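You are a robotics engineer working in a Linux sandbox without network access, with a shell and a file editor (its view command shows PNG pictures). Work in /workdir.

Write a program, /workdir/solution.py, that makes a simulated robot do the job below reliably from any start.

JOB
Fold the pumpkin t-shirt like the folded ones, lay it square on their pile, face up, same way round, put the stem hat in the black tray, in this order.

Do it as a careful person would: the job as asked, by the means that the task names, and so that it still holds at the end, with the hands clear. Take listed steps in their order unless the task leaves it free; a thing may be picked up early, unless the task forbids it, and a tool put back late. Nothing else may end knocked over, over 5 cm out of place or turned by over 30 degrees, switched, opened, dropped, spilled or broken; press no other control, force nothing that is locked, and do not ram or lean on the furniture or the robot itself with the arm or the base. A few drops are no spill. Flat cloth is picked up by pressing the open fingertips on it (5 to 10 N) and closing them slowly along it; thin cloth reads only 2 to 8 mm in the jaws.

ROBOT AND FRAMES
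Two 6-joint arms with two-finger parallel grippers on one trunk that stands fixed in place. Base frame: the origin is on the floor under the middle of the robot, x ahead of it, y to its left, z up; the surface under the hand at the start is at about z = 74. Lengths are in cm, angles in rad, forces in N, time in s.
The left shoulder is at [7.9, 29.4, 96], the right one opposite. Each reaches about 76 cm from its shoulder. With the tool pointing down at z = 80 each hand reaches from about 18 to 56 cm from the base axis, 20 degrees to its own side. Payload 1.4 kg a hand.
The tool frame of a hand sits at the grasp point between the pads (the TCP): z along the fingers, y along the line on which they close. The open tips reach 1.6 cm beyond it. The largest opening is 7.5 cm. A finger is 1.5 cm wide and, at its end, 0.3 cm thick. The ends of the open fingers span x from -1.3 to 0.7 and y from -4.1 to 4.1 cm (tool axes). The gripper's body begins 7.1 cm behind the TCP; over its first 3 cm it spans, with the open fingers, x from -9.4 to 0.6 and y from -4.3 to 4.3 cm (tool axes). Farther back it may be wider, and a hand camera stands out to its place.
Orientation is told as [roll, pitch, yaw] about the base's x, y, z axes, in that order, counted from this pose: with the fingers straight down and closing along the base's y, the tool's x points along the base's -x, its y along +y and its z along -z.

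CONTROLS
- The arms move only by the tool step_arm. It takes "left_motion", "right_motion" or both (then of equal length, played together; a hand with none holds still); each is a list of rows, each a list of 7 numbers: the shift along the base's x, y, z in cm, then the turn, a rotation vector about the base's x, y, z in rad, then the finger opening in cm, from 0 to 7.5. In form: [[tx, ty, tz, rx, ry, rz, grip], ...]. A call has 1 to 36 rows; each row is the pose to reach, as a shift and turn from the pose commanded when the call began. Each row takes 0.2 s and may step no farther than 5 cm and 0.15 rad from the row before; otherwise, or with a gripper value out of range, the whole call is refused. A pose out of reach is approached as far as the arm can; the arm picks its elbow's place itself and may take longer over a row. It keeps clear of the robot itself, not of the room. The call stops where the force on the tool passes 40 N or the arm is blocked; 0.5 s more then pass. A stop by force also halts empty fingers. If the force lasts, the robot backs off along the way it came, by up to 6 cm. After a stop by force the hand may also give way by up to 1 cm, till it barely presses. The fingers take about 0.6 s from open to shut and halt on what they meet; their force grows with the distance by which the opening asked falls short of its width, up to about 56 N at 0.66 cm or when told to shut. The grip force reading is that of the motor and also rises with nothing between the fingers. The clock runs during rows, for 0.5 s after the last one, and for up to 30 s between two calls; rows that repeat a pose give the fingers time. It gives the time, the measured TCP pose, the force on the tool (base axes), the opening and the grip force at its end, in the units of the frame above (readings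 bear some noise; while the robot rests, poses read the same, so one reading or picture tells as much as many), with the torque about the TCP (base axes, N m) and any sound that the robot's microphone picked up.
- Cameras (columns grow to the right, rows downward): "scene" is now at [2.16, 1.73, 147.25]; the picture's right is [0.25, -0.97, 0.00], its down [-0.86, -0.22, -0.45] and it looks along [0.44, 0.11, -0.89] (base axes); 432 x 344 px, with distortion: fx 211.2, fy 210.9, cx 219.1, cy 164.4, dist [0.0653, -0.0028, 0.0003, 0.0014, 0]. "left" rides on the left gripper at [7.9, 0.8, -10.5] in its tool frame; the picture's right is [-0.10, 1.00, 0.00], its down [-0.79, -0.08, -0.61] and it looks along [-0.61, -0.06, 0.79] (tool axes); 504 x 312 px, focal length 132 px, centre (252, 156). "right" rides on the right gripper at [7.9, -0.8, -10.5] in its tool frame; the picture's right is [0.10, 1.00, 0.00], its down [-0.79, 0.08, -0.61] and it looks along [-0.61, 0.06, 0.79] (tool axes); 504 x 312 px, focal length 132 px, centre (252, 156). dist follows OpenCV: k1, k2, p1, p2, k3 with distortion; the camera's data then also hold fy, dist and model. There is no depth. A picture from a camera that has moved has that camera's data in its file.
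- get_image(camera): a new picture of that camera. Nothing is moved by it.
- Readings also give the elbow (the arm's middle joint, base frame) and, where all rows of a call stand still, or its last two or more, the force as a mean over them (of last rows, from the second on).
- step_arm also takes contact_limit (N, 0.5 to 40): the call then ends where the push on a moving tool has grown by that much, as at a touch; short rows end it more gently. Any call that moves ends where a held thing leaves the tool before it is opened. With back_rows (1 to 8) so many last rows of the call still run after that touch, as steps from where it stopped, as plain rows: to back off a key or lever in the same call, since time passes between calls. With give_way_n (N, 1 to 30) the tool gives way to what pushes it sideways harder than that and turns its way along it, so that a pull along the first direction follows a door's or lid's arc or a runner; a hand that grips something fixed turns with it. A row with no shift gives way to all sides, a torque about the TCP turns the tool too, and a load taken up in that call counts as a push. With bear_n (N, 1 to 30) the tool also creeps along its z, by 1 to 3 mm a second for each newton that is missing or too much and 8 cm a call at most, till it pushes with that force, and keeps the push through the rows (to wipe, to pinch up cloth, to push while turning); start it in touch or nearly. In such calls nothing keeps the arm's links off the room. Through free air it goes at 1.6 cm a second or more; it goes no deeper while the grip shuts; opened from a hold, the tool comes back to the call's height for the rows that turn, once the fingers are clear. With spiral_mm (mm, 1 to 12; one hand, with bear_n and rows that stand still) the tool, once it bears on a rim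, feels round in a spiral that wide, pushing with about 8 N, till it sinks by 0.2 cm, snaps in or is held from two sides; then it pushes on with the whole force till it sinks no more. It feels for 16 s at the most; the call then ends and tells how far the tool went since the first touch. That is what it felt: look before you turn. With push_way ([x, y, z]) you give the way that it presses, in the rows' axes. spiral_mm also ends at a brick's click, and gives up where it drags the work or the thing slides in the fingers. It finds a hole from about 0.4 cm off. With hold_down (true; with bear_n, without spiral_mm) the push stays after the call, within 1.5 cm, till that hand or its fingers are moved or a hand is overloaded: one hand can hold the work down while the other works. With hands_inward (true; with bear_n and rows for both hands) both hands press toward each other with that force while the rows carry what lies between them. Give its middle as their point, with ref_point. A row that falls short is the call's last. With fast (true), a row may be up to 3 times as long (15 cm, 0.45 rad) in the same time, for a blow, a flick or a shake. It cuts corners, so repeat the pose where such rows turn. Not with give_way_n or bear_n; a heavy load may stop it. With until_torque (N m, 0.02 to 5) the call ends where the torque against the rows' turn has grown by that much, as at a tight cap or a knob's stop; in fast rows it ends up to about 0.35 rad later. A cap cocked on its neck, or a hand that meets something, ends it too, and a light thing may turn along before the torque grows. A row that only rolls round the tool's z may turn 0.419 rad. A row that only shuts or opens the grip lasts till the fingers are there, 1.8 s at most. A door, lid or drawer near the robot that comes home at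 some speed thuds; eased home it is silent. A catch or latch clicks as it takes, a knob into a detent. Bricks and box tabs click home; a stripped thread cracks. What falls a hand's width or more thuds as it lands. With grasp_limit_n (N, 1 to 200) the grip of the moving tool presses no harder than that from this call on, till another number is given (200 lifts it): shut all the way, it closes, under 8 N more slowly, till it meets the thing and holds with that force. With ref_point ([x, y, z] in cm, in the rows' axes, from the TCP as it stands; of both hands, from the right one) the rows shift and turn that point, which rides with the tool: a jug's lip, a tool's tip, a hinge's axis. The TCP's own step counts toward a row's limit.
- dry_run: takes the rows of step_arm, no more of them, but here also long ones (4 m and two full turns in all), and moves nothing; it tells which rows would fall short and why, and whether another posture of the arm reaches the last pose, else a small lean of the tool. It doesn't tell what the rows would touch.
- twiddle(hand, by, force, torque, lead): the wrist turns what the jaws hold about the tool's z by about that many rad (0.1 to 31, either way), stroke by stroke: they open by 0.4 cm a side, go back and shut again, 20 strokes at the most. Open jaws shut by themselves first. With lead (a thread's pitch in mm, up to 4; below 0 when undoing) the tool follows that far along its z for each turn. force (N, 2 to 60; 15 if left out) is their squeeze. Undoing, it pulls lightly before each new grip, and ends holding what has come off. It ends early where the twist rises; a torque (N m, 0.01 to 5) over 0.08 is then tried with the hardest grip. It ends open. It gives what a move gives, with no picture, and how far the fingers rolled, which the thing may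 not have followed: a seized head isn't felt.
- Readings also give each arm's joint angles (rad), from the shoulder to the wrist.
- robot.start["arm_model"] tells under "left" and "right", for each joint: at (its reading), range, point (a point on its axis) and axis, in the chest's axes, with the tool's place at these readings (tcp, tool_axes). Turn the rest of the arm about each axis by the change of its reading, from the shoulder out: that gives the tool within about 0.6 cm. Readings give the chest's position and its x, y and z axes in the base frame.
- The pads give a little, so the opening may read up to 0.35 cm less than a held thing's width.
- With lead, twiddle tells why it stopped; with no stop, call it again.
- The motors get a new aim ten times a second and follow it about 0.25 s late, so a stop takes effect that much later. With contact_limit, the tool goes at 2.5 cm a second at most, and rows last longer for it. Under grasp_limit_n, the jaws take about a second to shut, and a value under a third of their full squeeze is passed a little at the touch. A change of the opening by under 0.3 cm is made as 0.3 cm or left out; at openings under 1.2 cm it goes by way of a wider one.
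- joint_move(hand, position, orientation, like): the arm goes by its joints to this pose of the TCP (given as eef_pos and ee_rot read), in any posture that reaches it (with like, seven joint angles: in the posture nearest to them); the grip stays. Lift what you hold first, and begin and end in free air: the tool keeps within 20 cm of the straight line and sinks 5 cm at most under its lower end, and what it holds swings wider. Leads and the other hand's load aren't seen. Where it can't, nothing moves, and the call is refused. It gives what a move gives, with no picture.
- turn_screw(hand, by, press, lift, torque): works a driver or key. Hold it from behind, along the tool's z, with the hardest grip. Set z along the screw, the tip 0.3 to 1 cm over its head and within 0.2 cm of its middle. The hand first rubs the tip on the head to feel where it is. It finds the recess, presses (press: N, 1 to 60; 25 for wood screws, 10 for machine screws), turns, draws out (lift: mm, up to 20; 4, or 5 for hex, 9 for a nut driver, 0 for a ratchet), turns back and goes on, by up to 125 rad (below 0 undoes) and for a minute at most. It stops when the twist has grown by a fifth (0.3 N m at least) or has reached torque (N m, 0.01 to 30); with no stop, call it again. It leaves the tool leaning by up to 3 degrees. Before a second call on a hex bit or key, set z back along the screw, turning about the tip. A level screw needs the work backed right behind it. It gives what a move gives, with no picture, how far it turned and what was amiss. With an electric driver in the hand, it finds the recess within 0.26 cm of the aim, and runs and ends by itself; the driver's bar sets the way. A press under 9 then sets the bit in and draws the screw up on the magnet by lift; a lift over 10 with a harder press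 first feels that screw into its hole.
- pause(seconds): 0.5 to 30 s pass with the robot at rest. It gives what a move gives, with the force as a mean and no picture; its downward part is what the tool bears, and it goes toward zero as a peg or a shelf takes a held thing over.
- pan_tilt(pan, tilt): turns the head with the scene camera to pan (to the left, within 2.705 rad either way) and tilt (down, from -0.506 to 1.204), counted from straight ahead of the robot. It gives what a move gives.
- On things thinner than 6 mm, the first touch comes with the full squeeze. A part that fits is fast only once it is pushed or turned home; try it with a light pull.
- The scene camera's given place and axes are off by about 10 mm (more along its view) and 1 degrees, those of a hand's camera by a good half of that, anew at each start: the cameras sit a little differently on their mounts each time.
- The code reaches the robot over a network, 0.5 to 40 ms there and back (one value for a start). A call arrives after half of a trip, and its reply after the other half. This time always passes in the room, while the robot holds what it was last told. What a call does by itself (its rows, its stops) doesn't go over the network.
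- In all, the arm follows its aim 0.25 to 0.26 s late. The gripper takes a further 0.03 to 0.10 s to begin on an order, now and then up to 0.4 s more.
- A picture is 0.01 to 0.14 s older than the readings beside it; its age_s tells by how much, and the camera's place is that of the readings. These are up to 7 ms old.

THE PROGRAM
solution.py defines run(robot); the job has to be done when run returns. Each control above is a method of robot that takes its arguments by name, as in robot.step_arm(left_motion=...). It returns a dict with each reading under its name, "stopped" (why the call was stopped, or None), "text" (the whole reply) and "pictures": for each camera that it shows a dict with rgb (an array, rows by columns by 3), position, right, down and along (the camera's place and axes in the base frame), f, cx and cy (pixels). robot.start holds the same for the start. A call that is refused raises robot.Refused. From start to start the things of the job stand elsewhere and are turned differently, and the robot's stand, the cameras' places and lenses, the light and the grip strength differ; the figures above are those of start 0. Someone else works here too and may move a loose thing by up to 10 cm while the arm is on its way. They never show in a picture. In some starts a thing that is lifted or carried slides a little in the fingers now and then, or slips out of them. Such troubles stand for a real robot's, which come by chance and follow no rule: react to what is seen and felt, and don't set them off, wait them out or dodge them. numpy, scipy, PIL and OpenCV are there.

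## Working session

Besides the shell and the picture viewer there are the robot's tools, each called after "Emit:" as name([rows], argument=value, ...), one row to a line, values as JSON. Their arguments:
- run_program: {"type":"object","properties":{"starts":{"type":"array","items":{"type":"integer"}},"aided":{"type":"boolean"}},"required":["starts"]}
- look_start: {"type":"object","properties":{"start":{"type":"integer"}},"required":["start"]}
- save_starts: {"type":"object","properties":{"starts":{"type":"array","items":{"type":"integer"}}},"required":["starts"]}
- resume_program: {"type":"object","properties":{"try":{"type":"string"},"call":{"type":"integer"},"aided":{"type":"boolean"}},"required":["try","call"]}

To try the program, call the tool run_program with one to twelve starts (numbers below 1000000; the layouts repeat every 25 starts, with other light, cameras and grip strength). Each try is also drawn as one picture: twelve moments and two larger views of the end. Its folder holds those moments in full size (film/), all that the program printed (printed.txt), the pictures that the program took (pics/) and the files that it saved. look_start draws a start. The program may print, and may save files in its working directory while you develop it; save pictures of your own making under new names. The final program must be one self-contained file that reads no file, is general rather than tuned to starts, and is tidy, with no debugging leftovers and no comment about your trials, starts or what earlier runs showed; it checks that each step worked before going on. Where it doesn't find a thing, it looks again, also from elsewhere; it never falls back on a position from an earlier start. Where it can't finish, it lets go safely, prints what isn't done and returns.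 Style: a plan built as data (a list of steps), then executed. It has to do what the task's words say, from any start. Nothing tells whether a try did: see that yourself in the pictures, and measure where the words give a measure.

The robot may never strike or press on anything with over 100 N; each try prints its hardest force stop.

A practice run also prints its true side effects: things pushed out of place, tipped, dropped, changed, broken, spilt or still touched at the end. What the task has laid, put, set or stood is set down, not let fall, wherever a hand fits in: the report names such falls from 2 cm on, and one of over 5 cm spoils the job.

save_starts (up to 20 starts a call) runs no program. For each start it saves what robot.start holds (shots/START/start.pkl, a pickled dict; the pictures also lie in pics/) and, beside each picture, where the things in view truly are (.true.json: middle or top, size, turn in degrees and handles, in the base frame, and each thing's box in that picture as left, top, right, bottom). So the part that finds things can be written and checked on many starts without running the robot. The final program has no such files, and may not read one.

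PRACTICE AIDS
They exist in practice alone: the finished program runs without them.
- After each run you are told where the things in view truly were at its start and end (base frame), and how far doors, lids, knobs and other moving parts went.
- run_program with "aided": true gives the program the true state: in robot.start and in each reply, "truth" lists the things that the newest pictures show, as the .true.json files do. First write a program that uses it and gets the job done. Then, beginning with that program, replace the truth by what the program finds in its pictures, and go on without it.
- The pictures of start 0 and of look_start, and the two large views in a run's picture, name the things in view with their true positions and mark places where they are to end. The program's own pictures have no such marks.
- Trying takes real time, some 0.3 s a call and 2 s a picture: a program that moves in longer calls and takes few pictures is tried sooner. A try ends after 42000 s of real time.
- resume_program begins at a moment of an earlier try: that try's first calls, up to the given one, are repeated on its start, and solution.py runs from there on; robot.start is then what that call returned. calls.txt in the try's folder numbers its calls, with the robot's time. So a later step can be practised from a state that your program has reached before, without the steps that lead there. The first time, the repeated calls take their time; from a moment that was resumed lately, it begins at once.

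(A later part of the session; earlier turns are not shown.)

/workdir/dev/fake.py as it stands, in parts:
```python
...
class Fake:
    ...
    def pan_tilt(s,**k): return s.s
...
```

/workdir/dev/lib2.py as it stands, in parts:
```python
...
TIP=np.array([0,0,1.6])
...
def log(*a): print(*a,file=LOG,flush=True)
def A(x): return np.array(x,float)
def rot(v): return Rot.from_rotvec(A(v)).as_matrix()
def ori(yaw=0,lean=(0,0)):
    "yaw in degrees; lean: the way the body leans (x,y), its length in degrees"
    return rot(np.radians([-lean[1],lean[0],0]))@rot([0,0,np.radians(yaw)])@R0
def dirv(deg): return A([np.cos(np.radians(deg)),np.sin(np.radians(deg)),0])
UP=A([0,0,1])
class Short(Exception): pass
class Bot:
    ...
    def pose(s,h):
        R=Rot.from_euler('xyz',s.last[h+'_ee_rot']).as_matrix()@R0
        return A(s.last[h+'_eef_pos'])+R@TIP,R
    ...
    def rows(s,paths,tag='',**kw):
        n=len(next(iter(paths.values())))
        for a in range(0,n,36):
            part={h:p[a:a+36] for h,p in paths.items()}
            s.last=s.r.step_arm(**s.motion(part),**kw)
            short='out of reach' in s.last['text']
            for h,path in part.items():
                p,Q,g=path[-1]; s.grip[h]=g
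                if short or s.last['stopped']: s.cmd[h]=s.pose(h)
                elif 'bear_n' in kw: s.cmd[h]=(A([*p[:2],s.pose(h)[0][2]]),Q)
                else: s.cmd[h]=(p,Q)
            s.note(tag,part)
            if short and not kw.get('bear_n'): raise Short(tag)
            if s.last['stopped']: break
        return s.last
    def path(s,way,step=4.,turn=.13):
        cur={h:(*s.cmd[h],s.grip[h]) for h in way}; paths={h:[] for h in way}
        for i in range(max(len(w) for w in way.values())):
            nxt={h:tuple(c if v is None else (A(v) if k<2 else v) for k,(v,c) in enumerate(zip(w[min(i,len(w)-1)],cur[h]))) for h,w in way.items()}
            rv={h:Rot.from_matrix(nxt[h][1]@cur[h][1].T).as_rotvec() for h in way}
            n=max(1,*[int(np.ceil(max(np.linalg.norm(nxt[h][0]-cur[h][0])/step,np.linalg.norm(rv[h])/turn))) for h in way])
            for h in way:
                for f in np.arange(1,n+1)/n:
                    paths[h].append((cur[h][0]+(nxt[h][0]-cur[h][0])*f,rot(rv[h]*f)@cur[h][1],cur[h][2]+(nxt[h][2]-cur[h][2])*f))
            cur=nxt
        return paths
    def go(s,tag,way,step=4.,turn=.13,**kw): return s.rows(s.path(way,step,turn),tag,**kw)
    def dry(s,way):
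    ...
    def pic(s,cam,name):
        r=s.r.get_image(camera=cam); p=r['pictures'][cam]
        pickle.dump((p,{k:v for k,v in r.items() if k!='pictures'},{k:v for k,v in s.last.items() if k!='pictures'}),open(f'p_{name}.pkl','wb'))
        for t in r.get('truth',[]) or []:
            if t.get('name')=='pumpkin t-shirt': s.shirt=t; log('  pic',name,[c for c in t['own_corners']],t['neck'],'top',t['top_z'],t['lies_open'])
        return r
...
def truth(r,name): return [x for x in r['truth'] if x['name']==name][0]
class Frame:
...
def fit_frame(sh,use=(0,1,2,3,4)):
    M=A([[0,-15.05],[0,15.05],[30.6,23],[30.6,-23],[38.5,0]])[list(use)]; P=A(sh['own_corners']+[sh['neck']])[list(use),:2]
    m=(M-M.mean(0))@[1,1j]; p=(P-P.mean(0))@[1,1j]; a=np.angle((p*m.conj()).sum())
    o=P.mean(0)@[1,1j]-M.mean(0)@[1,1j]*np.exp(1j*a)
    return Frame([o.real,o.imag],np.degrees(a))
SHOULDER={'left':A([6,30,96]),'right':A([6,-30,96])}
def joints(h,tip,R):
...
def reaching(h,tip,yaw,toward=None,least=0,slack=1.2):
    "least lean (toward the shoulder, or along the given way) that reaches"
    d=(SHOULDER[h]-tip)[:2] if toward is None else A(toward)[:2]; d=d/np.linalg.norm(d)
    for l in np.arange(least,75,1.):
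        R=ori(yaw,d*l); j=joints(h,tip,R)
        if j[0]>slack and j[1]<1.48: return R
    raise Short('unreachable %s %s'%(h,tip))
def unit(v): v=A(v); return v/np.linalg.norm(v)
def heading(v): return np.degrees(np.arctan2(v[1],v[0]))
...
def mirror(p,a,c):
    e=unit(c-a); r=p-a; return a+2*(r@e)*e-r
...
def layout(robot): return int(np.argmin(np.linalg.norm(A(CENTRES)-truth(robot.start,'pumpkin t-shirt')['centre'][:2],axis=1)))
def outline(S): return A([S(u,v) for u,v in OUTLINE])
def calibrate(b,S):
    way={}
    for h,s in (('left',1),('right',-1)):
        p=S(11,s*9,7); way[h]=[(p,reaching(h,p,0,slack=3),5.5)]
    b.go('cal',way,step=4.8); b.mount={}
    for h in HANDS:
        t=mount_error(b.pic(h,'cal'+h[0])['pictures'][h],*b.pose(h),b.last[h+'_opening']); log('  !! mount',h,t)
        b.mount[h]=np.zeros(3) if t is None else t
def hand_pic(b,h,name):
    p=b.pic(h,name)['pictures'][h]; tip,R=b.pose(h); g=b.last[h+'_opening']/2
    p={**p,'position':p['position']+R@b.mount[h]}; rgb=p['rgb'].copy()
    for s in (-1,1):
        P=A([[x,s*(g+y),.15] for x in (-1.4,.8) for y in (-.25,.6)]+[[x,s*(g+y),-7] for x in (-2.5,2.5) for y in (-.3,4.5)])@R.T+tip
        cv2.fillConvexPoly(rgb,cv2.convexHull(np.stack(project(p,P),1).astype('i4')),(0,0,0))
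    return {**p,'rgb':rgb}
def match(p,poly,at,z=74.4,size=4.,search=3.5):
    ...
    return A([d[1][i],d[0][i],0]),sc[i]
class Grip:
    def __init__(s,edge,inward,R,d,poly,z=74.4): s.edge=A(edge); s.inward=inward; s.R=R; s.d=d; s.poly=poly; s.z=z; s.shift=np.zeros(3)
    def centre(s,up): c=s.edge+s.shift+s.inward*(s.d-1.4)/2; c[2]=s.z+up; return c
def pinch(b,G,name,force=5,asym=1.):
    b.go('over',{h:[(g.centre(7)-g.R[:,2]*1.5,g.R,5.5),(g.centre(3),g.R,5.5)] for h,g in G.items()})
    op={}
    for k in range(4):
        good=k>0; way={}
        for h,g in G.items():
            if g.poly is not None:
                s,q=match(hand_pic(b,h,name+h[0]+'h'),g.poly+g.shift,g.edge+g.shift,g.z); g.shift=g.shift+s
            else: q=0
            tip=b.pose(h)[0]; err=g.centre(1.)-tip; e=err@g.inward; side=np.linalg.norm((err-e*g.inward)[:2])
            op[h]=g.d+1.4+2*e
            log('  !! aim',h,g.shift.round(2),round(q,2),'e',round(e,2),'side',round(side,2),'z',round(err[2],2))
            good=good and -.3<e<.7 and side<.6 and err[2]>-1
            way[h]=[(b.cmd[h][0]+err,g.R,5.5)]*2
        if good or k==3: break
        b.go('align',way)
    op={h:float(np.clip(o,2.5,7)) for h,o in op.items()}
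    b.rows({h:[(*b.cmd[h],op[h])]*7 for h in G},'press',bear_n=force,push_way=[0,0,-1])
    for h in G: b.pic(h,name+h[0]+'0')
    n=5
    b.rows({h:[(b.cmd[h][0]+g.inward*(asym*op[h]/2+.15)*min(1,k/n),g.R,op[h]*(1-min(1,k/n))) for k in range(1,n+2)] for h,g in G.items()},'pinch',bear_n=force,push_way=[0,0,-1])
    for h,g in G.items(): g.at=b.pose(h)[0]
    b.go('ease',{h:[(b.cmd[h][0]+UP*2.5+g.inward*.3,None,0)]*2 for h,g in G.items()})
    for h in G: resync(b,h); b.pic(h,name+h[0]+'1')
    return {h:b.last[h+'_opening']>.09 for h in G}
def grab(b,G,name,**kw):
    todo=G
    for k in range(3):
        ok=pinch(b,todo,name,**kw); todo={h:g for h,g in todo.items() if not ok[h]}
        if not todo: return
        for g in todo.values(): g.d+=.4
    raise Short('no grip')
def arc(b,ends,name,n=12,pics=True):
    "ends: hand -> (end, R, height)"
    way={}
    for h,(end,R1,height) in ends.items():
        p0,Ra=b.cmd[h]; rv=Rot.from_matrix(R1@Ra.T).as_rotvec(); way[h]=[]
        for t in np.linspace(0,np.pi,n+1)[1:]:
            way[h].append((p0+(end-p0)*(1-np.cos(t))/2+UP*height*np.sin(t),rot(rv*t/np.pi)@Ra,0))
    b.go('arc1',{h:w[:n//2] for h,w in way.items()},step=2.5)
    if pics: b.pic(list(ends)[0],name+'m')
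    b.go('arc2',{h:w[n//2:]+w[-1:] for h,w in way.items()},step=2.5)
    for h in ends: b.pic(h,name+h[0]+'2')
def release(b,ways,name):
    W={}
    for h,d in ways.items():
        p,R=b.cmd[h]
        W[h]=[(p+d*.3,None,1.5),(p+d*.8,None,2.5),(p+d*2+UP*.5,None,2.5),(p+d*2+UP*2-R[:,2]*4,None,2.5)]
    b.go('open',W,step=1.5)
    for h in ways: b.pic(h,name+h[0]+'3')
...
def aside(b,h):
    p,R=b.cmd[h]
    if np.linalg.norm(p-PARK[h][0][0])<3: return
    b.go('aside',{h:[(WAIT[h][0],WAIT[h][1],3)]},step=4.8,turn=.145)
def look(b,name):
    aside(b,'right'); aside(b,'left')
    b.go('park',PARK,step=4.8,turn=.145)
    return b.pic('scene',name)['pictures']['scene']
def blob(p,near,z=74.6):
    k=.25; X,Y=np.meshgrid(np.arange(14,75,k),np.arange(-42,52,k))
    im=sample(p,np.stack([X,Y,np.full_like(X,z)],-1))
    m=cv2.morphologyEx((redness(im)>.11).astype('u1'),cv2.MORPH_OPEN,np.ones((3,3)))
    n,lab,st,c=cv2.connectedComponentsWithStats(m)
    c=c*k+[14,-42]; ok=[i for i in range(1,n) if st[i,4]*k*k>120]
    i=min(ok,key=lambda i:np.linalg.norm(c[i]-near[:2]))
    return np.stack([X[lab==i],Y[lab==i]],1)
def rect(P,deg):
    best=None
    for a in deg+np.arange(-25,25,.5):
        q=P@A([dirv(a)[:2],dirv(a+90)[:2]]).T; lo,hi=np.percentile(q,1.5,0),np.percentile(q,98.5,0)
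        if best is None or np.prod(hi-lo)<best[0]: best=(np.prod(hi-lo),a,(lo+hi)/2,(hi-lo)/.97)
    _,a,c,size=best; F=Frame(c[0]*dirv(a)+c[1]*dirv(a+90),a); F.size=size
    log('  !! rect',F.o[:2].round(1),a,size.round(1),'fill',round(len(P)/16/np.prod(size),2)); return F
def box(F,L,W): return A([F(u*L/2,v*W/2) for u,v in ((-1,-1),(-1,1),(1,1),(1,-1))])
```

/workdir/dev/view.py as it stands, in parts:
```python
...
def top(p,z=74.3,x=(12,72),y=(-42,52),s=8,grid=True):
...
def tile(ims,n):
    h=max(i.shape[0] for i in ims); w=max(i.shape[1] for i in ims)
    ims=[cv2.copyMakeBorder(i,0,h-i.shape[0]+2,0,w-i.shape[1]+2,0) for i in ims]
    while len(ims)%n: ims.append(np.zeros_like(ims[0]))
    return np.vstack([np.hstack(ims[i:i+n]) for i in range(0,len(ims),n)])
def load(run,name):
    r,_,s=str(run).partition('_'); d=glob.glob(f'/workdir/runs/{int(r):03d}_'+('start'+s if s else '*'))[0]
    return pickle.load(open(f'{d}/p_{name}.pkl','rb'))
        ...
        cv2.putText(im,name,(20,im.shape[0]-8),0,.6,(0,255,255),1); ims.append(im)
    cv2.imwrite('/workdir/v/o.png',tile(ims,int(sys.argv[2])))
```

```bash
cd /workdir/dev && python3 - <<'E'
s=open('lib2.py').read()
# --- rows: keep going when short, track the command after bearing
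s=s.replace("""                elif 'bear_n' in kw: s.cmd[h]=(A([*p[:2],s.pose(h)[0][2]]),Q)""",
"""                elif 'bear_n' in kw: s.cmd[h]=(A([*p[:2],s.pose(h)[0][2]-.3-(np.linalg.norm((p-SHOULDER[h])[:2])/42)**2]),Q)""")
s=s.replace("""            if short and not kw.get('bear_n'): raise Short(tag)
""","""            if short:
                s.shorts=getattr(s,'shorts',0)+1
                if s.shorts>6: raise Short(tag)
""")
a=s.index("    def path(s,way"); b=s.index("    def go(s,tag")
s=s[:a]+'''    def path(s,way,step=4.,turn=.13):
        def split(cur,nxt,step,turn):
            rv={h:Rot.from_matrix(nxt[h][1]@cur[h][1].T).as_rotvec() for h in way}
            n=max(1,*[int(np.ceil(max(np.linalg.norm(nxt[h][0]-cur[h][0])/step,np.linalg.norm(nxt[h][0]-nxt[h][1]@TIP-cur[h][0]+cur[h][1]@TIP)/4.9,np.linalg.norm(rv[h])/turn))) for h in way])
            return [{h:(cur[h][0]+(nxt[h][0]-cur[h][0])*f,rot(rv[h]*f)@cur[h][1],cur[h][2]+(nxt[h][2]-cur[h][2])*f) for h in way} for f in np.arange(1,n+1)/n]
        def fit(row): return {h:(p,feasible(h,p,R),g) for h,(p,R,g) in row.items()}
        rows=[{h:(*s.cmd[h],s.grip[h]) for h in way}]
        for i in range(max(len(w) for w in way.values())):
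            nxt=fit({h:tuple(c if v is None else (A(v) if k<2 else v) for k,(v,c) in enumerate(zip(w[min(i,len(w)-1)],rows[-1][h]))) for h,w in way.items()})
            for row in split(rows[-1],nxt,step,turn): rows+=split(rows[-1],fit(row),4.9,.148)
        return {h:[r[h] for r in rows[1:]] for h in way}
'''+s[b:]
s=s.replace("def unit(v):",'''def feasible(h,tip,R):
    "R, leant and rolled no more than the joints need"
    d=unit((tip-SHOULDER[h])*[1,1,0])
    for k in range(150):
        slack,pitch,swing,roll=joints(h,tip,R)
        if slack<1.8 or pitch>1.5: R=rot(np.cross(d,UP)*.01)@R
        elif abs(roll)>2.0: R=R@rot([0,0,ROLL*np.sign(roll)*.01])
        else: break
    return R
ROLL=1
def unit(v):''')
a=s.index("class Grip:"); b=s.index("def arc(")
s=s[:a]+'''class Grip:
    def __init__(s,edge,inward,R,d,poly,thick=.3,out=1.4): s.edge=A(edge); s.inward=inward; s.R=R; s.d=d; s.poly=poly; s.thick=thick; s.shift=np.zeros(3); s.out=out
    def centre(s,up): c=s.edge+s.shift+s.inward*(s.d-s.out)/2; c[2]=74.2+s.thick+up; return c
def pinch(b,G,name,force=5):
    b.go('over',{h:[(g.centre(6)-g.R[:,2]*1.5,g.R,5.5),(g.centre(2.5),g.R,5.5)] for h,g in G.items()})
    aim={}
    for h,g in G.items():
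        s,q=match(hand_pic(b,h,name+h[0]+'h'),g.poly+g.shift,g.edge+g.shift,74.2+g.thick); g.shift=g.shift+s
        aim[h]=b.cmd[h][0]+(g.centre(0)-b.pose(h)[0])*[1,1,0]
        log('  !! aim',h,g.shift.round(2),round(q,2))
    todo=list(G)
    for k in range(4):
        b.go('align',{h:[(b.cmd[h][0]*[1,1,0]+UP*G[h].centre(2.3)[2],None,None)]*(k>0)+[(aim[h]*[1,1,0]+UP*G[h].centre(up)[2],G[h].R,G[h].d+G[h].out) for up in (2.3,.6)] for h in todo})
        b.rows({h:[(*b.cmd[h],b.grip[h])]*7 for h in todo},'press',bear_n=force,push_way=[0,0,-1])
        for h in list(todo):
            g=G[h]; tip=b.pose(h)[0]
            s,q=match(hand_pic(b,h,name+h[0]+'0'),g.poly+g.shift,g.edge+g.shift,tip[2]+g.thick*.5); g.shift=g.shift+s
            err=(g.centre(0)-tip)*[1,1,0]; e=err@g.inward; side=np.linalg.norm(err-e*g.inward)
            log('  !! touch',h,g.shift.round(2),round(q,2),'e',round(e,2),'side',round(side,2))
            if -.6<e<.4 and side<.7: todo.remove(h)
            aim[h]=b.cmd[h][0]+err
        if not todo: break
    n=5
    b.rows({h:[(b.cmd[h][0]+g.inward*(b.grip[h]/2+.15)*min(1,k/n),b.cmd[h][1],b.grip[h]*(1-min(1,k/n))) for k in range(1,n+2)] for h,g in G.items()},'pinch',bear_n=force,push_way=[0,0,-1])
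    for h,g in G.items(): g.at=b.pose(h)[0]
    b.go('ease',{h:[(b.cmd[h][0]*[1,1,0]+UP*(g.at[2]+1.5)+g.inward*.3,None,0)]*2 for h,g in G.items()})
    for h in G: b.pic(h,name+h[0]+'1')
    return {h:b.last[h+'_opening']>.09 for h in G}
def grab(b,G,name,**kw):
    todo=G
    for k in range(3):
        ok=pinch(b,todo,name,**kw); todo={h:g for h,g in todo.items() if not ok[h]}
        if not todo: return
        for g in todo.values(): g.d+=.4
    raise Short('no grip')
'''+s[b:]
open('lib3.py','w').write(s)
E
cat > e10.py <<'E'
def F(b,*use): return fit_frame(b.shirt,use or (0,1,2,3,4))
def press(b,h,p,R,op,force):
    b.go('over',{h:[(p+UP*6-R[:,2],R,op),(p+UP*.8,R,op)]})
    b.rows({h:[(*b.cmd[h],op)]*8},'press',bear_n=force,push_way=[0,0,-1])
def lift_off(b,h):
    p,R=b.cmd[h]; b.go('up',{h:[(p+UP*4,R,None),(p+UP*5-R[:,2]*4,R,None)]})
def pull_out(b,S,d):
    p=S(35.3,0,.4); R=reaching('left',p+S.u*d,S.deg,toward=-S.u,slack=3)
    press(b,'left',p,R,4.5,6)
    b.go('slide',{'left':[(b.cmd['left'][0]+S.u*d,R,4.5)]},step=.8,bear_n=6,push_way=[0,0,-1]); lift_off(b,'left')
def survey(b,p,name,h='left'):
    b.go('survey',{h:[(b.cmd[h][0]*[1,1,0]+UP*max(87,b.cmd[h][0][2]),None,None),(p*[1,1,0]+A([4,0,92]),ori(0 if h=='left' else 0),7)]},step=4.8,turn=.145); b.pic(h,name)
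def tip(b,S,s,h,name,height,mid,dmax,dend):
    edge=S(29.5,s*22.45); yaw=S.deg
    if s<0 and h=='left': yaw+=np.clip((edge[1]-2)*2.5,-27,0)
    g=Grip(edge,-s*dirv(yaw+90),reaching(h,edge,yaw,toward=-dirv(yaw),slack=3),2.3,outline(S))
    grab(b,{h:g},name)
    at=g.at-g.shift; end=mirror(at,S(0,s*9),S(38,s*9))+s*S.v*2.6+g.shift*.7; end[2]=g.at[2]+1.5
    R1=reaching(h,end+S.u*dmax,S.deg,slack=2.5); p0,Ra=b.cmd[h]; rv=Rot.from_matrix(R1@Ra.T).as_rotvec()
    way=[(p0+(end-p0)*(1-np.cos(t))/2+(UP*height+S.u*mid)*np.sin(t)+S.u*dmax*(t/np.pi)**4,rot(rv*min(1,2*t/np.pi))@Ra,0) for t in np.linspace(0,np.pi,15)[1:]]
    b.go('arc',{h:way+way[-1:]},step=2.5); b.pic(h,name+'m')
    if dend!=dmax: b.go('return',{h:[(end+S.u*dend,None,0)]},step=1.5)
    b.pic(h,name+'2'); release(b,{h:-s*S.v},name)
def fix(b,S,s,name):
    c=A(b.shirt['own_corners'][(s+1)//2]); c[2]=74
    if abs((c-S.o)@S.v)<11.5: return
    edge=c+S.u*max(1.5,20-c[0]); sq=A([c,c+S.u*12-s*S.v*1.5,c+S.u*12-s*S.v*12,c-s*S.v*12-S.u*((c-S.o)@S.u)])
    g=Grip(edge,-s*S.v,ori(S.deg,S.u[:2]*np.clip((26.5-edge[0])*4.5,0,33)),2.3,sq); grab(b,{'left':g},name)
    end=S(max(1,19.8-S.o[0]),s*5.5)+g.shift; end[2]=g.at[2]+1.5
    arc(b,{'left':(end,ori(S.deg,S.u[:2]*np.clip((26.5-end[0])*4.5,0,33)),3.5)},name,pics=False); release(b,{'left':-s*S.v},name); look(b,name.upper())
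SIDES={'left':1,'right':-1}
def paired(h,deg,lx=0,out=22): s=SIDES[h]; return ori(deg-90*s,(dirv(deg)*lx+dirv(deg+90)*s*out)[:2])
def sideways(h,p,deg,lx=0):
    for out in range(22,36):
        R=paired(h,deg,lx,out)
        if joints(h,p,R)[0]>2.5: break
    return R
def cross(b,S,w,high):
    poly=A([S(0,w/2),S(30,w/2),S(30,-w/2),S(0,-w/2)]); v=max(7.2,w/2-2.4)
    G={h:Grip(S(0,s*v),S.u,sideways(h,S(0,s*v),S.deg),2.4,poly,1.) for h,s in SIDES.items()}
    b.go('near',{h:[(g.centre(9)+S.v*SIDES[h]*5+S.u*4,g.R,5.5)] for h,g in G.items()},step=4.8,turn=.145)
    grab(b,G,'x')
    def way(*w):
        return {h:[(g.at+S.u*u+UP*z+S.v*SIDES[h]*.3,sideways(h,g.at+S.u*u+UP*z,S.deg,lx),0) for u,z,lx in w] for h,g in G.items()}
    b.go('lift',way((.8,5,0),(3,high*.6,-5),(high*.3,high*.9,-10),(high*.45,high,-10)),step=2.5); b.pic('left','x2')
    e=(A(b.shirt['neck'])-S.o)@S.u-2.4-1.5
    b.go('over',way((e-12,high*.8,-5),(e-6,9,0)),step=2.5); b.pic('left','x3')
    e=(A(b.shirt['neck'])-S.o)@S.u-2.4-1.5
    b.go('down',way((e-2,4.5,0),(e,2.,0),(e,2.,0)),step=2); b.pic('left','x5')
    release(b,{h:S.u for h in G},'x')
    b.go('apart',{h:[(b.cmd[h][0]+S.v*s*6+UP*2-S.u*3,None,None)] for h,s in SIDES.items()})
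WATCH={'right':[(A([32,-40,90]),ori(65,(0,-25)),7)]}
def twist(b,P,Q,name):
    L,W=P.size; h='left'; edge=P(-L/2,0); y0=min(P.deg+90,heading(edge-SHOULDER[h]-[0,4.2,0])+112); dy=y0-P.deg-90
    b.go('near',{h:[(edge+UP*14+A([2,8,0]),ori(y0-20),5.5)],**WATCH},step=4.8,turn=.145)
    g=Grip(edge,P.u,ori(y0),3.,box(P,L,W),2.,1.6); grab(b,{h:g},name,force=6)
    b.go('lift',{h:[(P(-L/2+3,0,7),None,0),(P(-L/2+9,0,15),None,0),(P(2,0,20),None,0),(P(3,0,22.5),None,0)]},step=2.5); b.pic('right',name+'2')
    p=b.cmd[h][0]; q=Q(12,0,22.5)
    b.go('twist',{h:[(p+(q-p)*f,ori(y0+(Q.deg-90+dy-y0)*f),0) for f in (.25,.5,.75,1,1)]},step=2.5,turn=.11); b.pic('right',name+'3'); b.pic(h,name+'4')
    b.go('lay',{h:[(Q(u,0,z),ori(Q.deg-90+dy),0) for u,z in ((12,18.5),(6,14.5),(-1,9),(-5,5),(-7,2.5),(-7,2.5))]},step=2); b.pic('right',name+'5')
    release(b,{h:-Q.u},name+'r')
def transfer(b,P,T):
    L,W=P.size; poly=box(P,L,W)
    G={h:Grip(P(-L/2,s*7.),P.u,sideways(h,P(-L/2,s*7.),P.deg),3.,poly,2.,1.6) for h,s in SIDES.items()}
    b.go('near',{h:[(g.centre(9)+P.v*SIDES[h]*5+P.u*3,g.R,5.5)] for h,g in G.items()},step=4.8,turn=.145)
    grab(b,G,'y',force=6); half=np.linalg.norm(G['left'].at-G['right'].at)/2+.2
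    def way(*w):
        return {h:[(Q(u,s*half,z),sideways(h,Q(u,s*half,z),Q.deg,lx),0) for Q,u,z,lx in w] for h,s in SIDES.items()}
    b.go('lift',way((P,-L/2+3,7,0),(P,-L/2+9,15,-5),(P,2,21,-12),(P,3,25,-20)),step=2.5); b.pic('left','y2')
    b.go('carry',way((T,10,25,-20),(T,12,25,-20),(T,12,22.5,-15)),step=2.5); b.pic('scene','y3'); b.pic('right','y4')
    e=max(-7.5,21-T.o[0])
    b.go('lay',way((T,6,18.5,-5),(T,-1,13,10),(T,e+2,9,18),(T,e,6.5,22),(T,e,6.5,22)),step=2); b.pic('left','y5')
    b.go('open',{h:[(None,None,1.5),(None,None,3),(b.cmd[h][0]-b.cmd[h][1][:,2]*6,None,3),(b.cmd[h][0]-b.cmd[h][1][:,2]*6+UP*2+T.u*3+T.v*s*4,None,3)] for h,s in SIDES.items()},step=1.5)
def flip1(b,P,T):
    L,W=P.size; h='right'; edge=P(1,-W/2)
    b.go('near',{'left':[(A([36,42,88]),ori(-70,(0,25)),7)],h:[(edge+A([-4,-6,12]),ori(10),5.5)]},step=4.8,turn=.145)
    g=Grip(edge,P.v,reaching(h,edge,P.deg,toward=-P.u,slack=2.5),3.,box(P,L,W),1.5,1.6); grab(b,{h:g},'y',force=6)
    b.go('lift',{h:[(p,ori(P.deg),0) for p in (P(1,-W/2+3,8),P(0,-W/2+6,15),P(0,-W/2+6,22))]},step=2.5); b.pic('left','y2')
    b.go('carry',{h:[(T(1,-11,22.5),ori(T.deg),0),(T(1,-11,19.5),ori(T.deg),0)]},step=2.5); b.pic('scene','y3'); b.pic('left','y4')
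    b.go('lay',{h:[(T(1,v,z),ori(T.deg,(0,l)),0) for v,z,l in ((-4,16,0),(2,11,8),(5.5,8,15),(6.7,6.,20),(6.7,6.,20))]},step=2); b.pic(h,'y5')
    release(b,{h:T.v},'y')
VAR={0:((9,-3,3,1.5),(9,-5,4,2),'l',16,'t'),1:((7,-5,4,2),(9,-3,4,4),'l',18,'t'),2:((9,-5,5.5,2),(7,-3,3,1.5),'r',20,'f'),3:((9,-7,4,2),(9,-3,1,1),'r',18,'t'),
4:((7,-5,2.5,2.5),(9,-5,3,3),'r',16,'f'),5:((9,-5,4,2),(9,-7,5.5,2),'l',14,'t'),6:((9,-3,4,2),(7,-5,4,2),'l',20,'t'),7:((9,-5,5.5,3),(6,-7,4,2),'l',18,'t'),
8:((9,-4,4,2),(9,-4,4,2),'l',22,'t'),9:((11,-6,4,2),(8,-4,4,2),'l',16,'t'),10:((8,-4,3,3),(8,-4,3,3),'l',22,'t'),11:((8,-6,4,4),(8,-6,3,2),'r',18,'f')}
def main(b,robot):
    robot.pan_tilt(pan=0.15,tilt=1.05)
    b.shirt=truth(robot.start,'pumpkin t-shirt'); S=F(b); vl,vr,h,high,kind=VAR[layout(robot)]
    t=truth(robot.start,'folded pumpkin t-shirt'); T=Frame(t['centre'],t['yaw']+90)
    calibrate(b,S); aside(b,'right')
    tip(b,S,1,'left','a',*vl)
    h='right' if h=='r' else 'left'
    if h=='right': aside(b,'left')
    S=F(b,0,3,4); tip(b,S,-1,h,'b',*vr); p=look(b,'B')
    S=Frame(A(b.shirt['neck'])-38.5*S.u,S.deg)
    fix(b,S,1,'c'); fix(b,S,-1,'d')
    if S.o[0]<22.7: pull_out(b,S,24.7-S.o[0])
    Q=rect(blob(look(b,'P'),S(20,0)),S.deg); S=Frame(A(b.shirt['neck'])-38.5*Q.u,Q.deg)
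    cross(b,S,Q.size[1]+.8,high); aside(b,'right'); survey(b,A(b.shirt['centre']),'xs'); P=rect(blob(look(b,'X'),S(15,0),75.3),S.deg)
    P.o=A([*b.shirt['centre'][:2],74]); P.size+=1
    if kind=='t':
        twist(b,P,Frame([35,T.o[1]+27],0),'t'); survey(b,A(b.shirt['centre']),'ts'); P=rect(blob(look(b,'T'),A(b.shirt['centre']),75.3),0); P.size+=1; transfer(b,P,T)
    else: flip1(b,P,T)
    aside(b,'left'); survey(b,T.o+A([2,0,0]),'ys','right'); look(b,'Y')
def run(robot):
    import os; log(os.getcwd())
    b=Bot(robot)
    try: main(b,robot)
    except Short as e: print('short',e)
E
cat lib3.py e10.py > ../solution.py
python3 - <<'E'
import os; os.chdir('/tmp')
exec(open('/workdir/dev/lib3.py').read())
p=A([30,30,80]); R=ori(110)
print(joints('left',p,R), joints('left',p,R@rot([0,0,.1])), joints('left',p,ori(-110)), joints('left',p,ori(-110)@rot([0,0,-.1])))
for y in (125,-125): R=feasible('left',p,ori(y)); print(heading(-R[:,0]),joints('left',p,R))
R=feasible('left',A([60,0,76]),ori(0)); print(R[:,2])
E
python3 fake.py 0 1 2 3 4 5 6 7 8 9 10 11
```

```text
(np.float64(28.55953161056325), np.float64(0.8502450748028527), np.float64(0.0), np.float64(1.7449786442326272)) (np.float64(28.17733524236186), np.float64(0.8519441678131896), np.float64(0.0), np.float64(1.6427274936528367)) (np.float64(28.55953161056325), np.float64(0.8502450748028527), np.float64(0.0), np.float64(-1.7449786442326272)) (np.float64(28.17733524236186), np.float64(0.8519441678131896), np.float64(0.0), np.float64(-1.6427274936528367))
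123.28112661460756 (np.float64(29.406723687001477), np.float64(0.8475292210397487), np.float64(0.0), np.float64(1.9895504456830593))
-123.28112661460756 (np.float64(29.406723687001477), np.float64(0.8475292210397487), np.float64(0.0), np.float64(-1.9895504456830593))
[ 0.45691084 -0.25383936 -0.85252452]
0 t 182
1 t 181
2 t 148
3 t 176
4 t 147
5 t 184
6 t 182
7 t 182
8 t 172
9 t 183
10 t 170
11 t 147
```

Emit:
run_program(starts=[0,1,2,3,4,5,6,7,8,9,10,11], aided=true)

```text
start 0: the program ran to its end; ended at 152 s after 134 calls; force stops 0; side effects: cs tee is still touched; picture: runs/014_start0/film.png
truly, at the start (base frame, cm): pumpkin t-shirt middle [39.7, 18.5, 74.2], its own corners (two of the hem, then the upper outer ends) [[19.2, 3.4, 74.2], [19.2, 33.6, 74.3], [49.8, 41.5, 74.3], [49.8, -4.5, 74.3]], the middle of its top edge [57.7, 18.5, 74.2], 100% lying open; stem hat middle [62.2, -5.8, 76.3], turned 137.0 degrees; tray top [47.7, -21.5, 74.4], turned -90.0 degrees; folded pumpkin t-shirt middle [28.5, -16.6, 77.0], turned -89.0 degrees; folded pumpkin t-shirt middle [29.2, -17.2, 75.0], turned -91.0 degrees; black tray middle [47.7, -21.5, 74.9], turned -90.0 degrees; blue plug middle [40.2, 49.6, 74.7], turned 90.0 degrees; red plug middle [48.2, 49.3, 74.7], turned 90.0 degrees; yellow plug middle [44.2, 56.6, 74.7], turned 90.0 degrees
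truly, at the end (base frame, cm): pumpkin t-shirt middle [37.8, 12.0, 75.7], its own corners (two of the hem, then the upper outer ends) [[38.2, 14.6, 74.2], [41.4, 6.6, 74.2], [44.4, 11.9, 74.8], [43.8, 11.9, 74.1]], the middle of its top edge [47.5, 10.3, 74.2], 31% lying open; stem hat middle [62.2, -5.8, 76.3], turned 137.0 degrees; tray top [47.7, -21.5, 74.4], turned -90.0 degrees; folded pumpkin t-shirt middle [28.5, -16.6, 77.0], turned -89.0 degrees; black tray middle [47.7, -21.5, 74.9], turned -90.0 degrees
short press

start 1: the program ran to its end; ended at 170 s after 152 calls; force stops 1, the hardest at 40 N; side effects: cs tee is still touched; picture: runs/014_start1/film.png
truly, at the start (base frame, cm): pumpkin t-shirt middle [41.1, 25.0, 74.2], its own corners (two of the hem, then the upper outer ends) [[20.3, 10.3, 74.2], [20.8, 40.4, 74.3], [51.5, 47.9, 74.3], [50.8, 1.8, 74.3]], the middle of its top edge [59.1, 24.7, 74.2], 100% lying open; stem hat middle [57.7, 2.3, 76.3], turned -64.0 degrees; tray top [47.7, -16.5, 74.4], turned -90.0 degrees; red tie bar middle [55.7, -58.8, 75.2], turned 0.0 degrees; blue eye lever middle [56.5, -63.5, 75.3], turned 0.0 degrees; blue eye lever middle [56.5, -68.5, 75.3], turned 0.0 degrees; folded pumpkin t-shirt middle [28.0, -11.1, 77.0], turned -90.0 degrees; eyeball middle [65.7, -60.8, 75.7], turned -125.0 degrees; folded pumpkin t-shirt middle [28.6, -11.7, 75.0], turned -93.0 degrees; black tray middle [47.7, -16.5, 74.9], turned -90.0 degrees; eyeball middle [65.7, -68.0, 75.7], turned -65.0 degrees; blue plug middle [40.2, 54.6, 74.7], turned 90.0 degrees; red plug middle [48.2, 54.3, 74.7], turned 90.0 degrees
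truly, at the end (base frame, cm): pumpkin t-shirt middle [37.0, 16.7, 76.1], its own corners (two of the hem, then the upper outer ends) [[39.5, 21.9, 74.1], [38.7, 13.4, 74.1], [43.2, 18.5, 74.4], [39.8, 14.2, 74.1]], the middle of its top edge [45.3, 17.3, 74.2], 24% lying open; stem hat middle [59.6, 2.6, 76.3], turned -66.0 degrees; tray top [47.7, -16.5, 74.4], turned -90.0 degrees; folded pumpkin t-shirt middle [28.0, -11.1, 77.0], turned -90.0 degrees; black tray middle [47.7, -16.5, 74.9], turned -90.0 degrees; blue plug middle [40.2, 54.6, 74.7], turned 90.0 degrees
short no grip

start 2: the program ran to its end; ended at 89 s after 90 calls; force stops 0; side effects: none; picture: runs/014_start2/film.png
truly, at the start (base frame, cm): pumpkin t-shirt middle [38.0, 15.1, 74.2], its own corners (two of the hem, then the upper outer ends) [[18.2, -0.8, 74.2], [16.8, 29.3, 74.3], [47.1, 38.6, 74.3], [49.1, -7.4, 74.3]], the middle of its top edge [56.0, 15.9, 74.2], 100% lying open; stem hat middle [56.0, -11.6, 76.3], turned -92.0 degrees; tray top [47.7, -26.5, 74.4], turned -90.0 degrees; folded pumpkin t-shirt middle [28.5, -21.6, 77.0], turned -89.0 degrees; folded pumpkin t-shirt middle [29.2, -22.2, 75.0], turned -91.0 degrees; black tray middle [47.7, -26.5, 74.9], turned -90.0 degrees; blue plug middle [40.2, 44.6, 74.7], turned 90.0 degrees
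truly, at the end (base frame, cm): pumpkin t-shirt middle [46.1, 14.3, 74.8], its own corners (two of the hem, then the upper outer ends) [[26.4, 8.3, 74.6], [28.7, 15.4, 76.1], [58.5, 14.0, 75.4], [55.8, 16.1, 76.5]], the middle of its top edge [63.2, 15.8, 74.2], 50% lying open; stem hat middle [56.0, -11.6, 76.3], turned -92.0 degrees; folded pumpkin t-shirt middle [28.5, -21.6, 77.0], turned -89.0 degrees; folded pumpkin t-shirt middle [29.2, -22.2, 75.0], turned -91.0 degrees; black tray middle [47.7, -26.5, 74.9], turned -90.0 degrees
short align

start 3: the program ran to its end; ended at 146 s after 137 calls; force stops 0; side effects: none; picture: runs/014_start3/film.png
truly, at the start (base frame, cm): pumpkin t-shirt middle [43.6, 9.3, 74.2], its own corners (two of the hem, then the upper outer ends) [[23.3, -6.0, 74.2], [22.9, 24.1, 74.3], [53.4, 32.4, 74.3], [54.0, -13.6, 74.3]], the middle of its top edge [61.6, 9.5, 74.2], 100% lying open; stem hat middle [60.7, -19.6, 76.3], turned -112.0 degrees; tray top [52.7, -31.5, 74.4], turned -90.0 degrees; folded pumpkin t-shirt middle [33.3, -25.8, 77.0], turned -90.0 degrees; folded pumpkin t-shirt middle [33.9, -26.4, 75.0], turned -92.0 degrees; black tray middle [52.7, -31.5, 74.9], turned -90.0 degrees; blue plug middle [45.2, 39.6, 74.7], turned 90.0 degrees; red plug middle [53.2, 39.3, 74.7], turned 90.0 degrees
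truly, at the end (base frame, cm): pumpkin t-shirt middle [37.2, 2.4, 75.8], its own corners (two of the hem, then the upper outer ends) [[39.6, 9.2, 74.1], [39.1, 0.6, 74.6], [43.7, 4.6, 76.0], [45.1, 4.7, 74.3]], the middle of its top edge [47.0, 0.8, 74.7], 29% lying open; stem hat middle [60.7, -19.6, 76.3], turned -112.0 degrees; tray top [52.7, -31.5, 74.4], turned -90.0 degrees; folded pumpkin t-shirt middle [33.3, -25.8, 77.0], turned -90.0 degrees; folded pumpkin t-shirt middle [33.9, -26.4, 75.0], turned -92.0 degrees; black tray middle [52.7, -31.5, 74.9], turned -90.0 degrees
short align

start 4: the program ran to its end; ended at 91 s after 83 calls; force stops 0; side effects: cs tee is still touched; picture: runs/014_start4/film.png
truly, at the start (base frame, cm): pumpkin t-shirt middle [40.0, 9.7, 74.2], its own corners (two of the hem, then the upper outer ends) [[19.6, -5.5, 74.2], [19.4, 24.6, 74.2], [49.9, 32.8, 74.3], [50.2, -13.2, 74.3]], the middle of its top edge [58.0, 9.8, 74.2], 100% lying open; stem hat middle [55.1, -15.7, 76.3], turned -140.0 degrees; tray top [47.7, -31.5, 74.4], turned -90.0 degrees; folded pumpkin t-shirt middle [28.1, -23.9, 77.0], turned -92.0 degrees; folded pumpkin t-shirt middle [28.7, -24.6, 75.0], turned -94.0 degrees; black tray middle [47.7, -31.5, 74.9], turned -90.0 degrees; blue plug middle [40.2, 39.6, 74.7], turned 90.0 degrees; red plug middle [48.2, 39.3, 74.7], turned 90.0 degrees; yellow plug middle [44.2, 46.6, 74.7], turned 90.0 degrees
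truly, at the end (base frame, cm): pumpkin t-shirt middle [45.7, 10.1, 74.8], its own corners (two of the hem, then the upper outer ends) [[26.3, 6.3, 74.6], [27.3, 14.9, 75.4], [56.7, 5.7, 75.2], [57.1, 13.4, 76.5]], the middle of its top edge [63.2, 9.4, 74.2], 49% lying open; stem hat middle [55.1, -15.7, 76.3], turned -140.0 degrees; tray top [47.7, -31.5, 74.4], turned -90.0 degrees; folded pumpkin t-shirt middle [28.1, -23.9, 77.0], turned -92.0 degrees; red plug middle [48.2, 39.3, 74.7], turned 90.0 degrees; black tray middle [47.7, -31.5, 74.9], turned -90.0 degrees
short no grip

start 5: the program ran to its end; ended at 101 s after 100 calls; force stops 0; side effects: none; picture: runs/014_start5/film.png
truly, at the start (base frame, cm): pumpkin t-shirt middle [38.0, 20.1, 74.2], its own corners (two of the hem, then the upper outer ends) [[18.2, 4.1, 74.2], [16.8, 34.2, 74.2], [46.9, 43.6, 74.3], [49.2, -2.4, 74.3]], the middle of its top edge [56.0, 21.0, 74.2], 100% lying open; stem hat middle [52.9, -11.2, 76.3], turned -96.0 degrees; tray top [47.7, -21.5, 74.4], turned -90.0 degrees; folded pumpkin t-shirt middle [27.6, -14.7, 77.0], turned -89.0 degrees; folded pumpkin t-shirt middle [28.3, -15.4, 75.0], turned -92.0 degrees; black tray middle [47.7, -21.5, 74.9], turned -90.0 degrees; red tie bar middle [55.7, -63.8, 75.2], turned 0.0 degrees; blue plug middle [40.2, 49.6, 74.7], turned 90.0 degrees
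truly, at the end (base frame, cm): pumpkin t-shirt middle [45.9, 20.5, 75.0], its own corners (two of the hem, then the upper outer ends) [[27.2, 17.4, 74.6], [28.0, 23.3, 75.2], [58.6, 19.5, 75.3], [57.7, 24.2, 77.5]], the middle of its top edge [63.2, 21.0, 74.4], 43% lying open; stem hat middle [52.9, -11.2, 76.3], turned -96.0 degrees; folded pumpkin t-shirt middle [27.6, -14.7, 77.0], turned -89.0 degrees; red plug middle [48.2, 49.3, 74.7], turned 90.0 degrees; black tray middle [47.7, -21.5, 74.9], turned -90.0 degrees
short no grip

start 6: the program ran to its end; ended at 180 s after 148 calls; force stops 0; side effects: none; picture: runs/014_start6/film.png
truly, at the start (base frame, cm): pumpkin t-shirt middle [42.7, 19.8, 74.2], its own corners (two of the hem, then the upper outer ends) [[21.7, 5.3, 74.2], [22.6, 35.4, 74.3], [53.5, 42.5, 74.3], [52.1, -3.5, 74.3]], the middle of its top edge [60.7, 19.3, 74.2], 100% lying open; stem hat middle [58.6, -9.2, 76.3], turned -106.0 degrees; tray top [52.7, -21.5, 74.4], turned -90.0 degrees; folded pumpkin t-shirt middle [33.1, -16.1, 77.0], turned -88.0 degrees; folded pumpkin t-shirt middle [33.8, -16.7, 75.0], turned -90.0 degrees; blue plug middle [45.2, 49.6, 74.7], turned 90.0 degrees; red plug middle [53.2, 49.3, 74.7], turned 90.0 degrees; black tray middle [52.7, -21.5, 74.9], turned -90.0 degrees
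truly, at the end (base frame, cm): pumpkin t-shirt middle [35.4, -15.9, 78.8], its own corners (two of the hem, then the upper outer ends) [[37.8, -5.1, 74.1], [42.0, -24.7, 75.6], [43.0, -21.6, 77.9], [42.7, -11.5, 79.0]], the middle of its top edge [45.3, -17.9, 77.6], 37% lying open; stem hat middle [58.6, -9.2, 76.3], turned -106.0 degrees; tray top [52.7, -21.5, 74.4], turned -90.0 degrees; blue plug middle [45.2, 49.6, 74.7], turned 90.0 degrees; yellow plug middle [49.2, 56.6, 74.7], turned 90.0 degrees; black plug middle [41.2, 70.3, 74.7], turned 90.0 degrees; folded pumpkin t-shirt middle [33.1, -16.1, 77.0], turned -88.0 degrees; red plug middle [53.2, 49.3, 74.7], turned 90.0 degrees; folded pumpkin t-shirt middle [33.8, -16.7, 75.0], turned -90.0 degrees; black tray middle [52.7, -21.5, 74.9], turned -90.0 degrees

start 7: the program ran to its end; ended at 89 s after 86 calls; force stops 0; side effects: cs tee is still touched; picture: runs/014_start7/film.png
truly, at the start (base frame, cm): pumpkin t-shirt middle [39.7, 23.5, 74.2], its own corners (two of the hem, then the upper outer ends) [[19.2, 8.4, 74.2], [19.2, 38.6, 74.3], [49.8, 46.5, 74.3], [49.8, 0.5, 74.3]], the middle of its top edge [57.7, 23.5, 74.2], 100% lying open; stem hat middle [52.7, -5.8, 76.3], turned -72.0 degrees; tray top [47.7, -16.5, 74.4], turned -90.0 degrees; folded pumpkin t-shirt middle [28.2, -11.6, 77.0], turned -87.0 degrees; folded pumpkin t-shirt middle [28.9, -12.2, 75.0], turned -89.0 degrees; black tray middle [47.7, -16.5, 74.9], turned -90.0 degrees; blue plug middle [40.2, 54.6, 74.7], turned 90.0 degrees; red plug middle [48.2, 54.3, 74.7], turned 90.0 degrees
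truly, at the end (base frame, cm): pumpkin t-shirt middle [46.0, 23.7, 74.9], its own corners (two of the hem, then the upper outer ends) [[27.8, 20.4, 74.8], [28.2, 27.4, 75.2], [59.6, 23.0, 75.0], [57.4, 24.4, 77.1]], the middle of its top edge [63.1, 23.3, 74.2], 46% lying open; stem hat middle [52.7, -5.8, 76.3], turned -72.0 degrees; tray top [47.7, -16.5, 74.4], turned -90.0 degrees; blue plug middle [40.2, 54.6, 74.7], turned 90.0 degrees; folded pumpkin t-shirt middle [28.2, -11.6, 77.0], turned -87.0 degrees; folded pumpkin t-shirt middle [28.9, -12.2, 75.0], turned -89.0 degrees; red plug middle [48.2, 54.3, 74.7], turned 90.0 degrees; yellow plug middle [44.2, 61.6, 74.7], turned 90.0 degrees; black tray middle [47.7, -16.5, 74.9], turned -90.0 degrees
short ease

start 8: the program ran to its end; ended at 84 s after 94 calls; force stops 0; side effects: cs tee is still touched; picture: runs/014_start8/film.png
truly, at the start (base frame, cm): pumpkin t-shirt middle [44.3, 14.6, 74.2], its own corners (two of the hem, then the upper outer ends) [[24.4, -1.3, 74.2], [23.2, 28.8, 74.3], [53.5, 38.0, 74.3], [55.3, -8.0, 74.3]], the middle of its top edge [62.3, 15.3, 74.2], 100% lying open; stem hat middle [60.3, -15.6, 76.3], turned 111.0 degrees; tray top [52.7, -26.5, 74.4], turned -90.0 degrees; folded pumpkin t-shirt middle [33.4, -19.4, 77.0], turned -85.0 degrees; folded pumpkin t-shirt middle [34.1, -19.8, 75.0], turned -87.0 degrees; black tray middle [52.7, -26.5, 74.9], turned -90.0 degrees; blue plug middle [45.2, 44.6, 74.7], turned 90.0 degrees
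truly, at the end (base frame, cm): pumpkin t-shirt middle [45.2, 15.1, 74.9], its own corners (two of the hem, then the upper outer ends) [[26.3, 12.6, 74.6], [27.9, 17.7, 76.0], [57.5, 12.6, 75.3], [55.6, 17.6, 76.8]], the middle of its top edge [62.5, 15.0, 74.2], 43% lying open; stem hat middle [60.3, -15.6, 76.3], turned 111.0 degrees; tray top [52.7, -26.5, 74.4], turned -90.0 degrees; folded pumpkin t-shirt middle [33.4, -19.4, 77.0], turned -85.0 degrees; folded pumpkin t-shirt middle [34.1, -19.8, 75.0], turned -87.0 degrees; blue plug middle [45.2, 44.6, 74.7], turned 90.0 degrees; red plug middle [53.2, 44.3, 74.7], turned 90.0 degrees; black tray middle [52.7, -26.5, 74.9], turned -90.0 degrees
short no grip

start 9: the program ran to its end; ended at 108 s after 101 calls; force stops 0; side effects: cs tee is still touched; picture: runs/014_start9/film.png
truly, at the start (base frame, cm): pumpkin t-shirt middle [37.7, 25.2, 74.2], its own corners (two of the hem, then the upper outer ends) [[17.7, 9.5, 74.2], [16.7, 39.6, 74.2], [47.0, 48.6, 74.3], [48.5, 2.5, 74.3]], the middle of its top edge [55.7, 25.8, 74.2], 100% lying open; stem hat middle [55.5, 1.6, 76.3], turned 169.0 degrees; tray top [47.7, -16.5, 74.4], turned -90.0 degrees; red tie bar middle [55.7, -58.8, 75.2], turned 0.0 degrees; blue eye lever middle [56.5, -63.5, 75.3], turned 0.0 degrees; blue eye lever middle [56.5, -68.5, 75.3], turned 0.0 degrees; folded pumpkin t-shirt middle [28.2, -9.8, 77.0], turned -89.0 degrees; eyeball middle [65.7, -60.8, 75.7], turned -125.0 degrees; black tray middle [47.7, -16.5, 74.9], turned -90.0 degrees; folded pumpkin t-shirt middle [28.8, -10.5, 75.0], turned -92.0 degrees; blue plug middle [40.2, 54.6, 74.7], turned 90.0 degrees; red plug middle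 [48.2, 54.3, 74.7], turned 90.0 degrees; eyeball middle [65.7, -68.0, 75.7], turned -65.0 degrees
truly, at the end (base frame, cm): pumpkin t-shirt middle [46.0, 24.6, 75.0], its own corners (two of the hem, then the upper outer ends) [[28.1, 20.0, 76.0], [27.6, 27.3, 74.8], [58.0, 23.9, 75.2], [57.8, 27.2, 76.4]], the middle of its top edge [63.2, 26.2, 74.2], 46% lying open; stem hat middle [55.5, 1.6, 76.3], turned 169.0 degrees; tray top [47.7, -16.5, 74.4], turned -90.0 degrees; folded pumpkin t-shirt middle [28.2, -9.8, 77.0], turned -89.0 degrees; folded pumpkin t-shirt middle [28.8, -10.5, 75.0], turned -92.0 degrees; red plug middle [48.2, 54.3, 74.7], turned 90.0 degrees; black tray middle [47.7, -16.5, 74.9], turned -90.0 degrees
short no grip

start 10: the program ran to its end; ended at 171 s after 166 calls; force stops 0; side effects: none; picture: runs/014_start10/film.png
truly, at the start (base frame, cm): pumpkin t-shirt middle [47.3, 14.7, 74.2], its own corners (two of the hem, then the upper outer ends) [[26.2, 0.4, 74.2], [27.4, 30.5, 74.2], [58.2, 37.3, 74.3], [56.5, -8.7, 74.3]], the middle of its top edge [65.3, 14.0, 74.2], 100% lying open; stem hat middle [56.9, -14.4, 76.3], turned -6.0 degrees; tray top [52.7, -26.5, 74.4], turned -90.0 degrees; folded pumpkin t-shirt middle [32.7, -19.5, 77.0], turned -89.0 degrees; folded pumpkin t-shirt middle [33.4, -20.2, 75.0], turned -92.0 degrees; black tray middle [52.7, -26.5, 74.9], turned -90.0 degrees; blue plug middle [45.2, 44.6, 74.7], turned 90.0 degrees; red plug middle [53.2, 44.3, 74.7], turned 90.0 degrees
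truly, at the end (base frame, cm): pumpkin t-shirt middle [40.1, 7.6, 76.2], its own corners (two of the hem, then the upper outer ends) [[42.2, 8.0, 74.2], [41.5, 6.3, 74.3], [44.9, 4.4, 74.8], [45.6, 14.7, 74.1]], the middle of its top edge [49.3, 4.7, 74.2], 28% lying open; stem hat middle [56.9, -14.4, 76.3], turned -6.0 degrees; folded pumpkin t-shirt middle [32.7, -19.5, 77.0], turned -89.0 degrees; folded pumpkin t-shirt middle [33.4, -20.2, 75.0], turned -92.0 degrees; blue plug middle [45.2, 44.6, 74.7], turned 90.0 degrees; black tray middle [52.7, -26.5, 74.9], turned -90.0 degrees
short align

start 11: the program ran to its end; ended at 78 s after 71 calls; force stops 0; side effects: cs tee is still touched; picture: runs/014_start11/film.png
truly, at the start (base frame, cm): pumpkin t-shirt middle [40.7, 10.6, 74.2], its own corners (two of the hem, then the upper outer ends) [[20.2, -4.5, 74.2], [20.1, 25.6, 74.2], [50.7, 33.7, 74.3], [50.9, -12.4, 74.3]], the middle of its top edge [58.7, 10.7, 74.2], 100% lying open; stem hat middle [63.7, -19.2, 76.3], turned 158.0 degrees; tray top [52.7, -31.5, 74.4], turned -90.0 degrees; folded pumpkin t-shirt middle [32.9, -23.2, 77.0], turned -85.0 degrees; folded pumpkin t-shirt middle [33.6, -23.7, 75.0], turned -88.0 degrees; black tray middle [52.7, -31.5, 74.9], turned -90.0 degrees
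truly, at the end (base frame, cm): pumpkin t-shirt middle [45.7, 10.0, 74.8], its own corners (two of the hem, then the upper outer ends) [[26.4, 5.7, 75.0], [27.3, 15.1, 74.5], [58.5, 8.0, 75.1], [56.1, 11.7, 76.7]], the middle of its top edge [63.0, 10.5, 74.2], 50% lying open; stem hat middle [63.7, -19.2, 76.3], turned 158.0 degrees; tray top [52.7, -31.5, 74.4], turned -90.0 degrees; folded pumpkin t-shirt middle [32.9, -23.2, 77.0], turned -85.0 degrees; folded pumpkin t-shirt middle [33.6, -23.7, 75.0], turned -88.0 degrees; blue plug middle [45.2, 39.6, 74.7], turned 90.0 degrees; red plug middle [53.2, 39.3, 74.7], turned 90.0 degrees; yellow plug middle [49.2, 46.6, 74.7], turned 90.0 degrees; black tray middle [52.7, -31.5, 74.9], turned -90.0 degrees
short align
```

```bash
cd /workdir/dev
cat > grid.py <<'E'
# grid.py cols run name starts... : cropped top views round the shirt
from view import *
ims=[]
for spec in sys.argv[2:]:
  run,names,starts=spec.split('/')
  for s in starts.split(','):
    for name in names.split(','):
        try: p,r,_=load(f'{run}_{s}',name)
        except Exception as e: continue
        T=[t for t in r.get('truth',[]) if t['name']=='pumpkin t-shirt']; c=T[0]['centre'] if T else [40,10]
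        hx=23 if name in 'ABCDP' else 16
        x=(int(c[0]-hx),int(c[0]+hx)); y=(int(c[1]-16),int(c[1]+16)); k=7.5
        im=top(p,z=max(74.3,c[2]+.5),s=k,x=x,y=y,grid=False)
        for t in T:
            for q in t['own_corners']+[t['neck']]: cv2.circle(im,(int((y[1]-q[1])*k),int((x[1]-q[0])*k)),2,(255,0,0),-1)
        im=cv2.convertScaleAbs(im,alpha=1.2); cv2.putText(im,f'{s}/{name}',(2,12),0,.45,(0,255,255),1); ims.append(im)
cv2.imwrite('/workdir/v/o.png',tile(ims,int(sys.argv[1])))
E
python3 grid.py 6 14/B/0,1,2,3,4,5,6,7,8,9,10,11; head -1 ../runs/014_start0/log.txt
```

```text
/workdir/runs/014_start0
```

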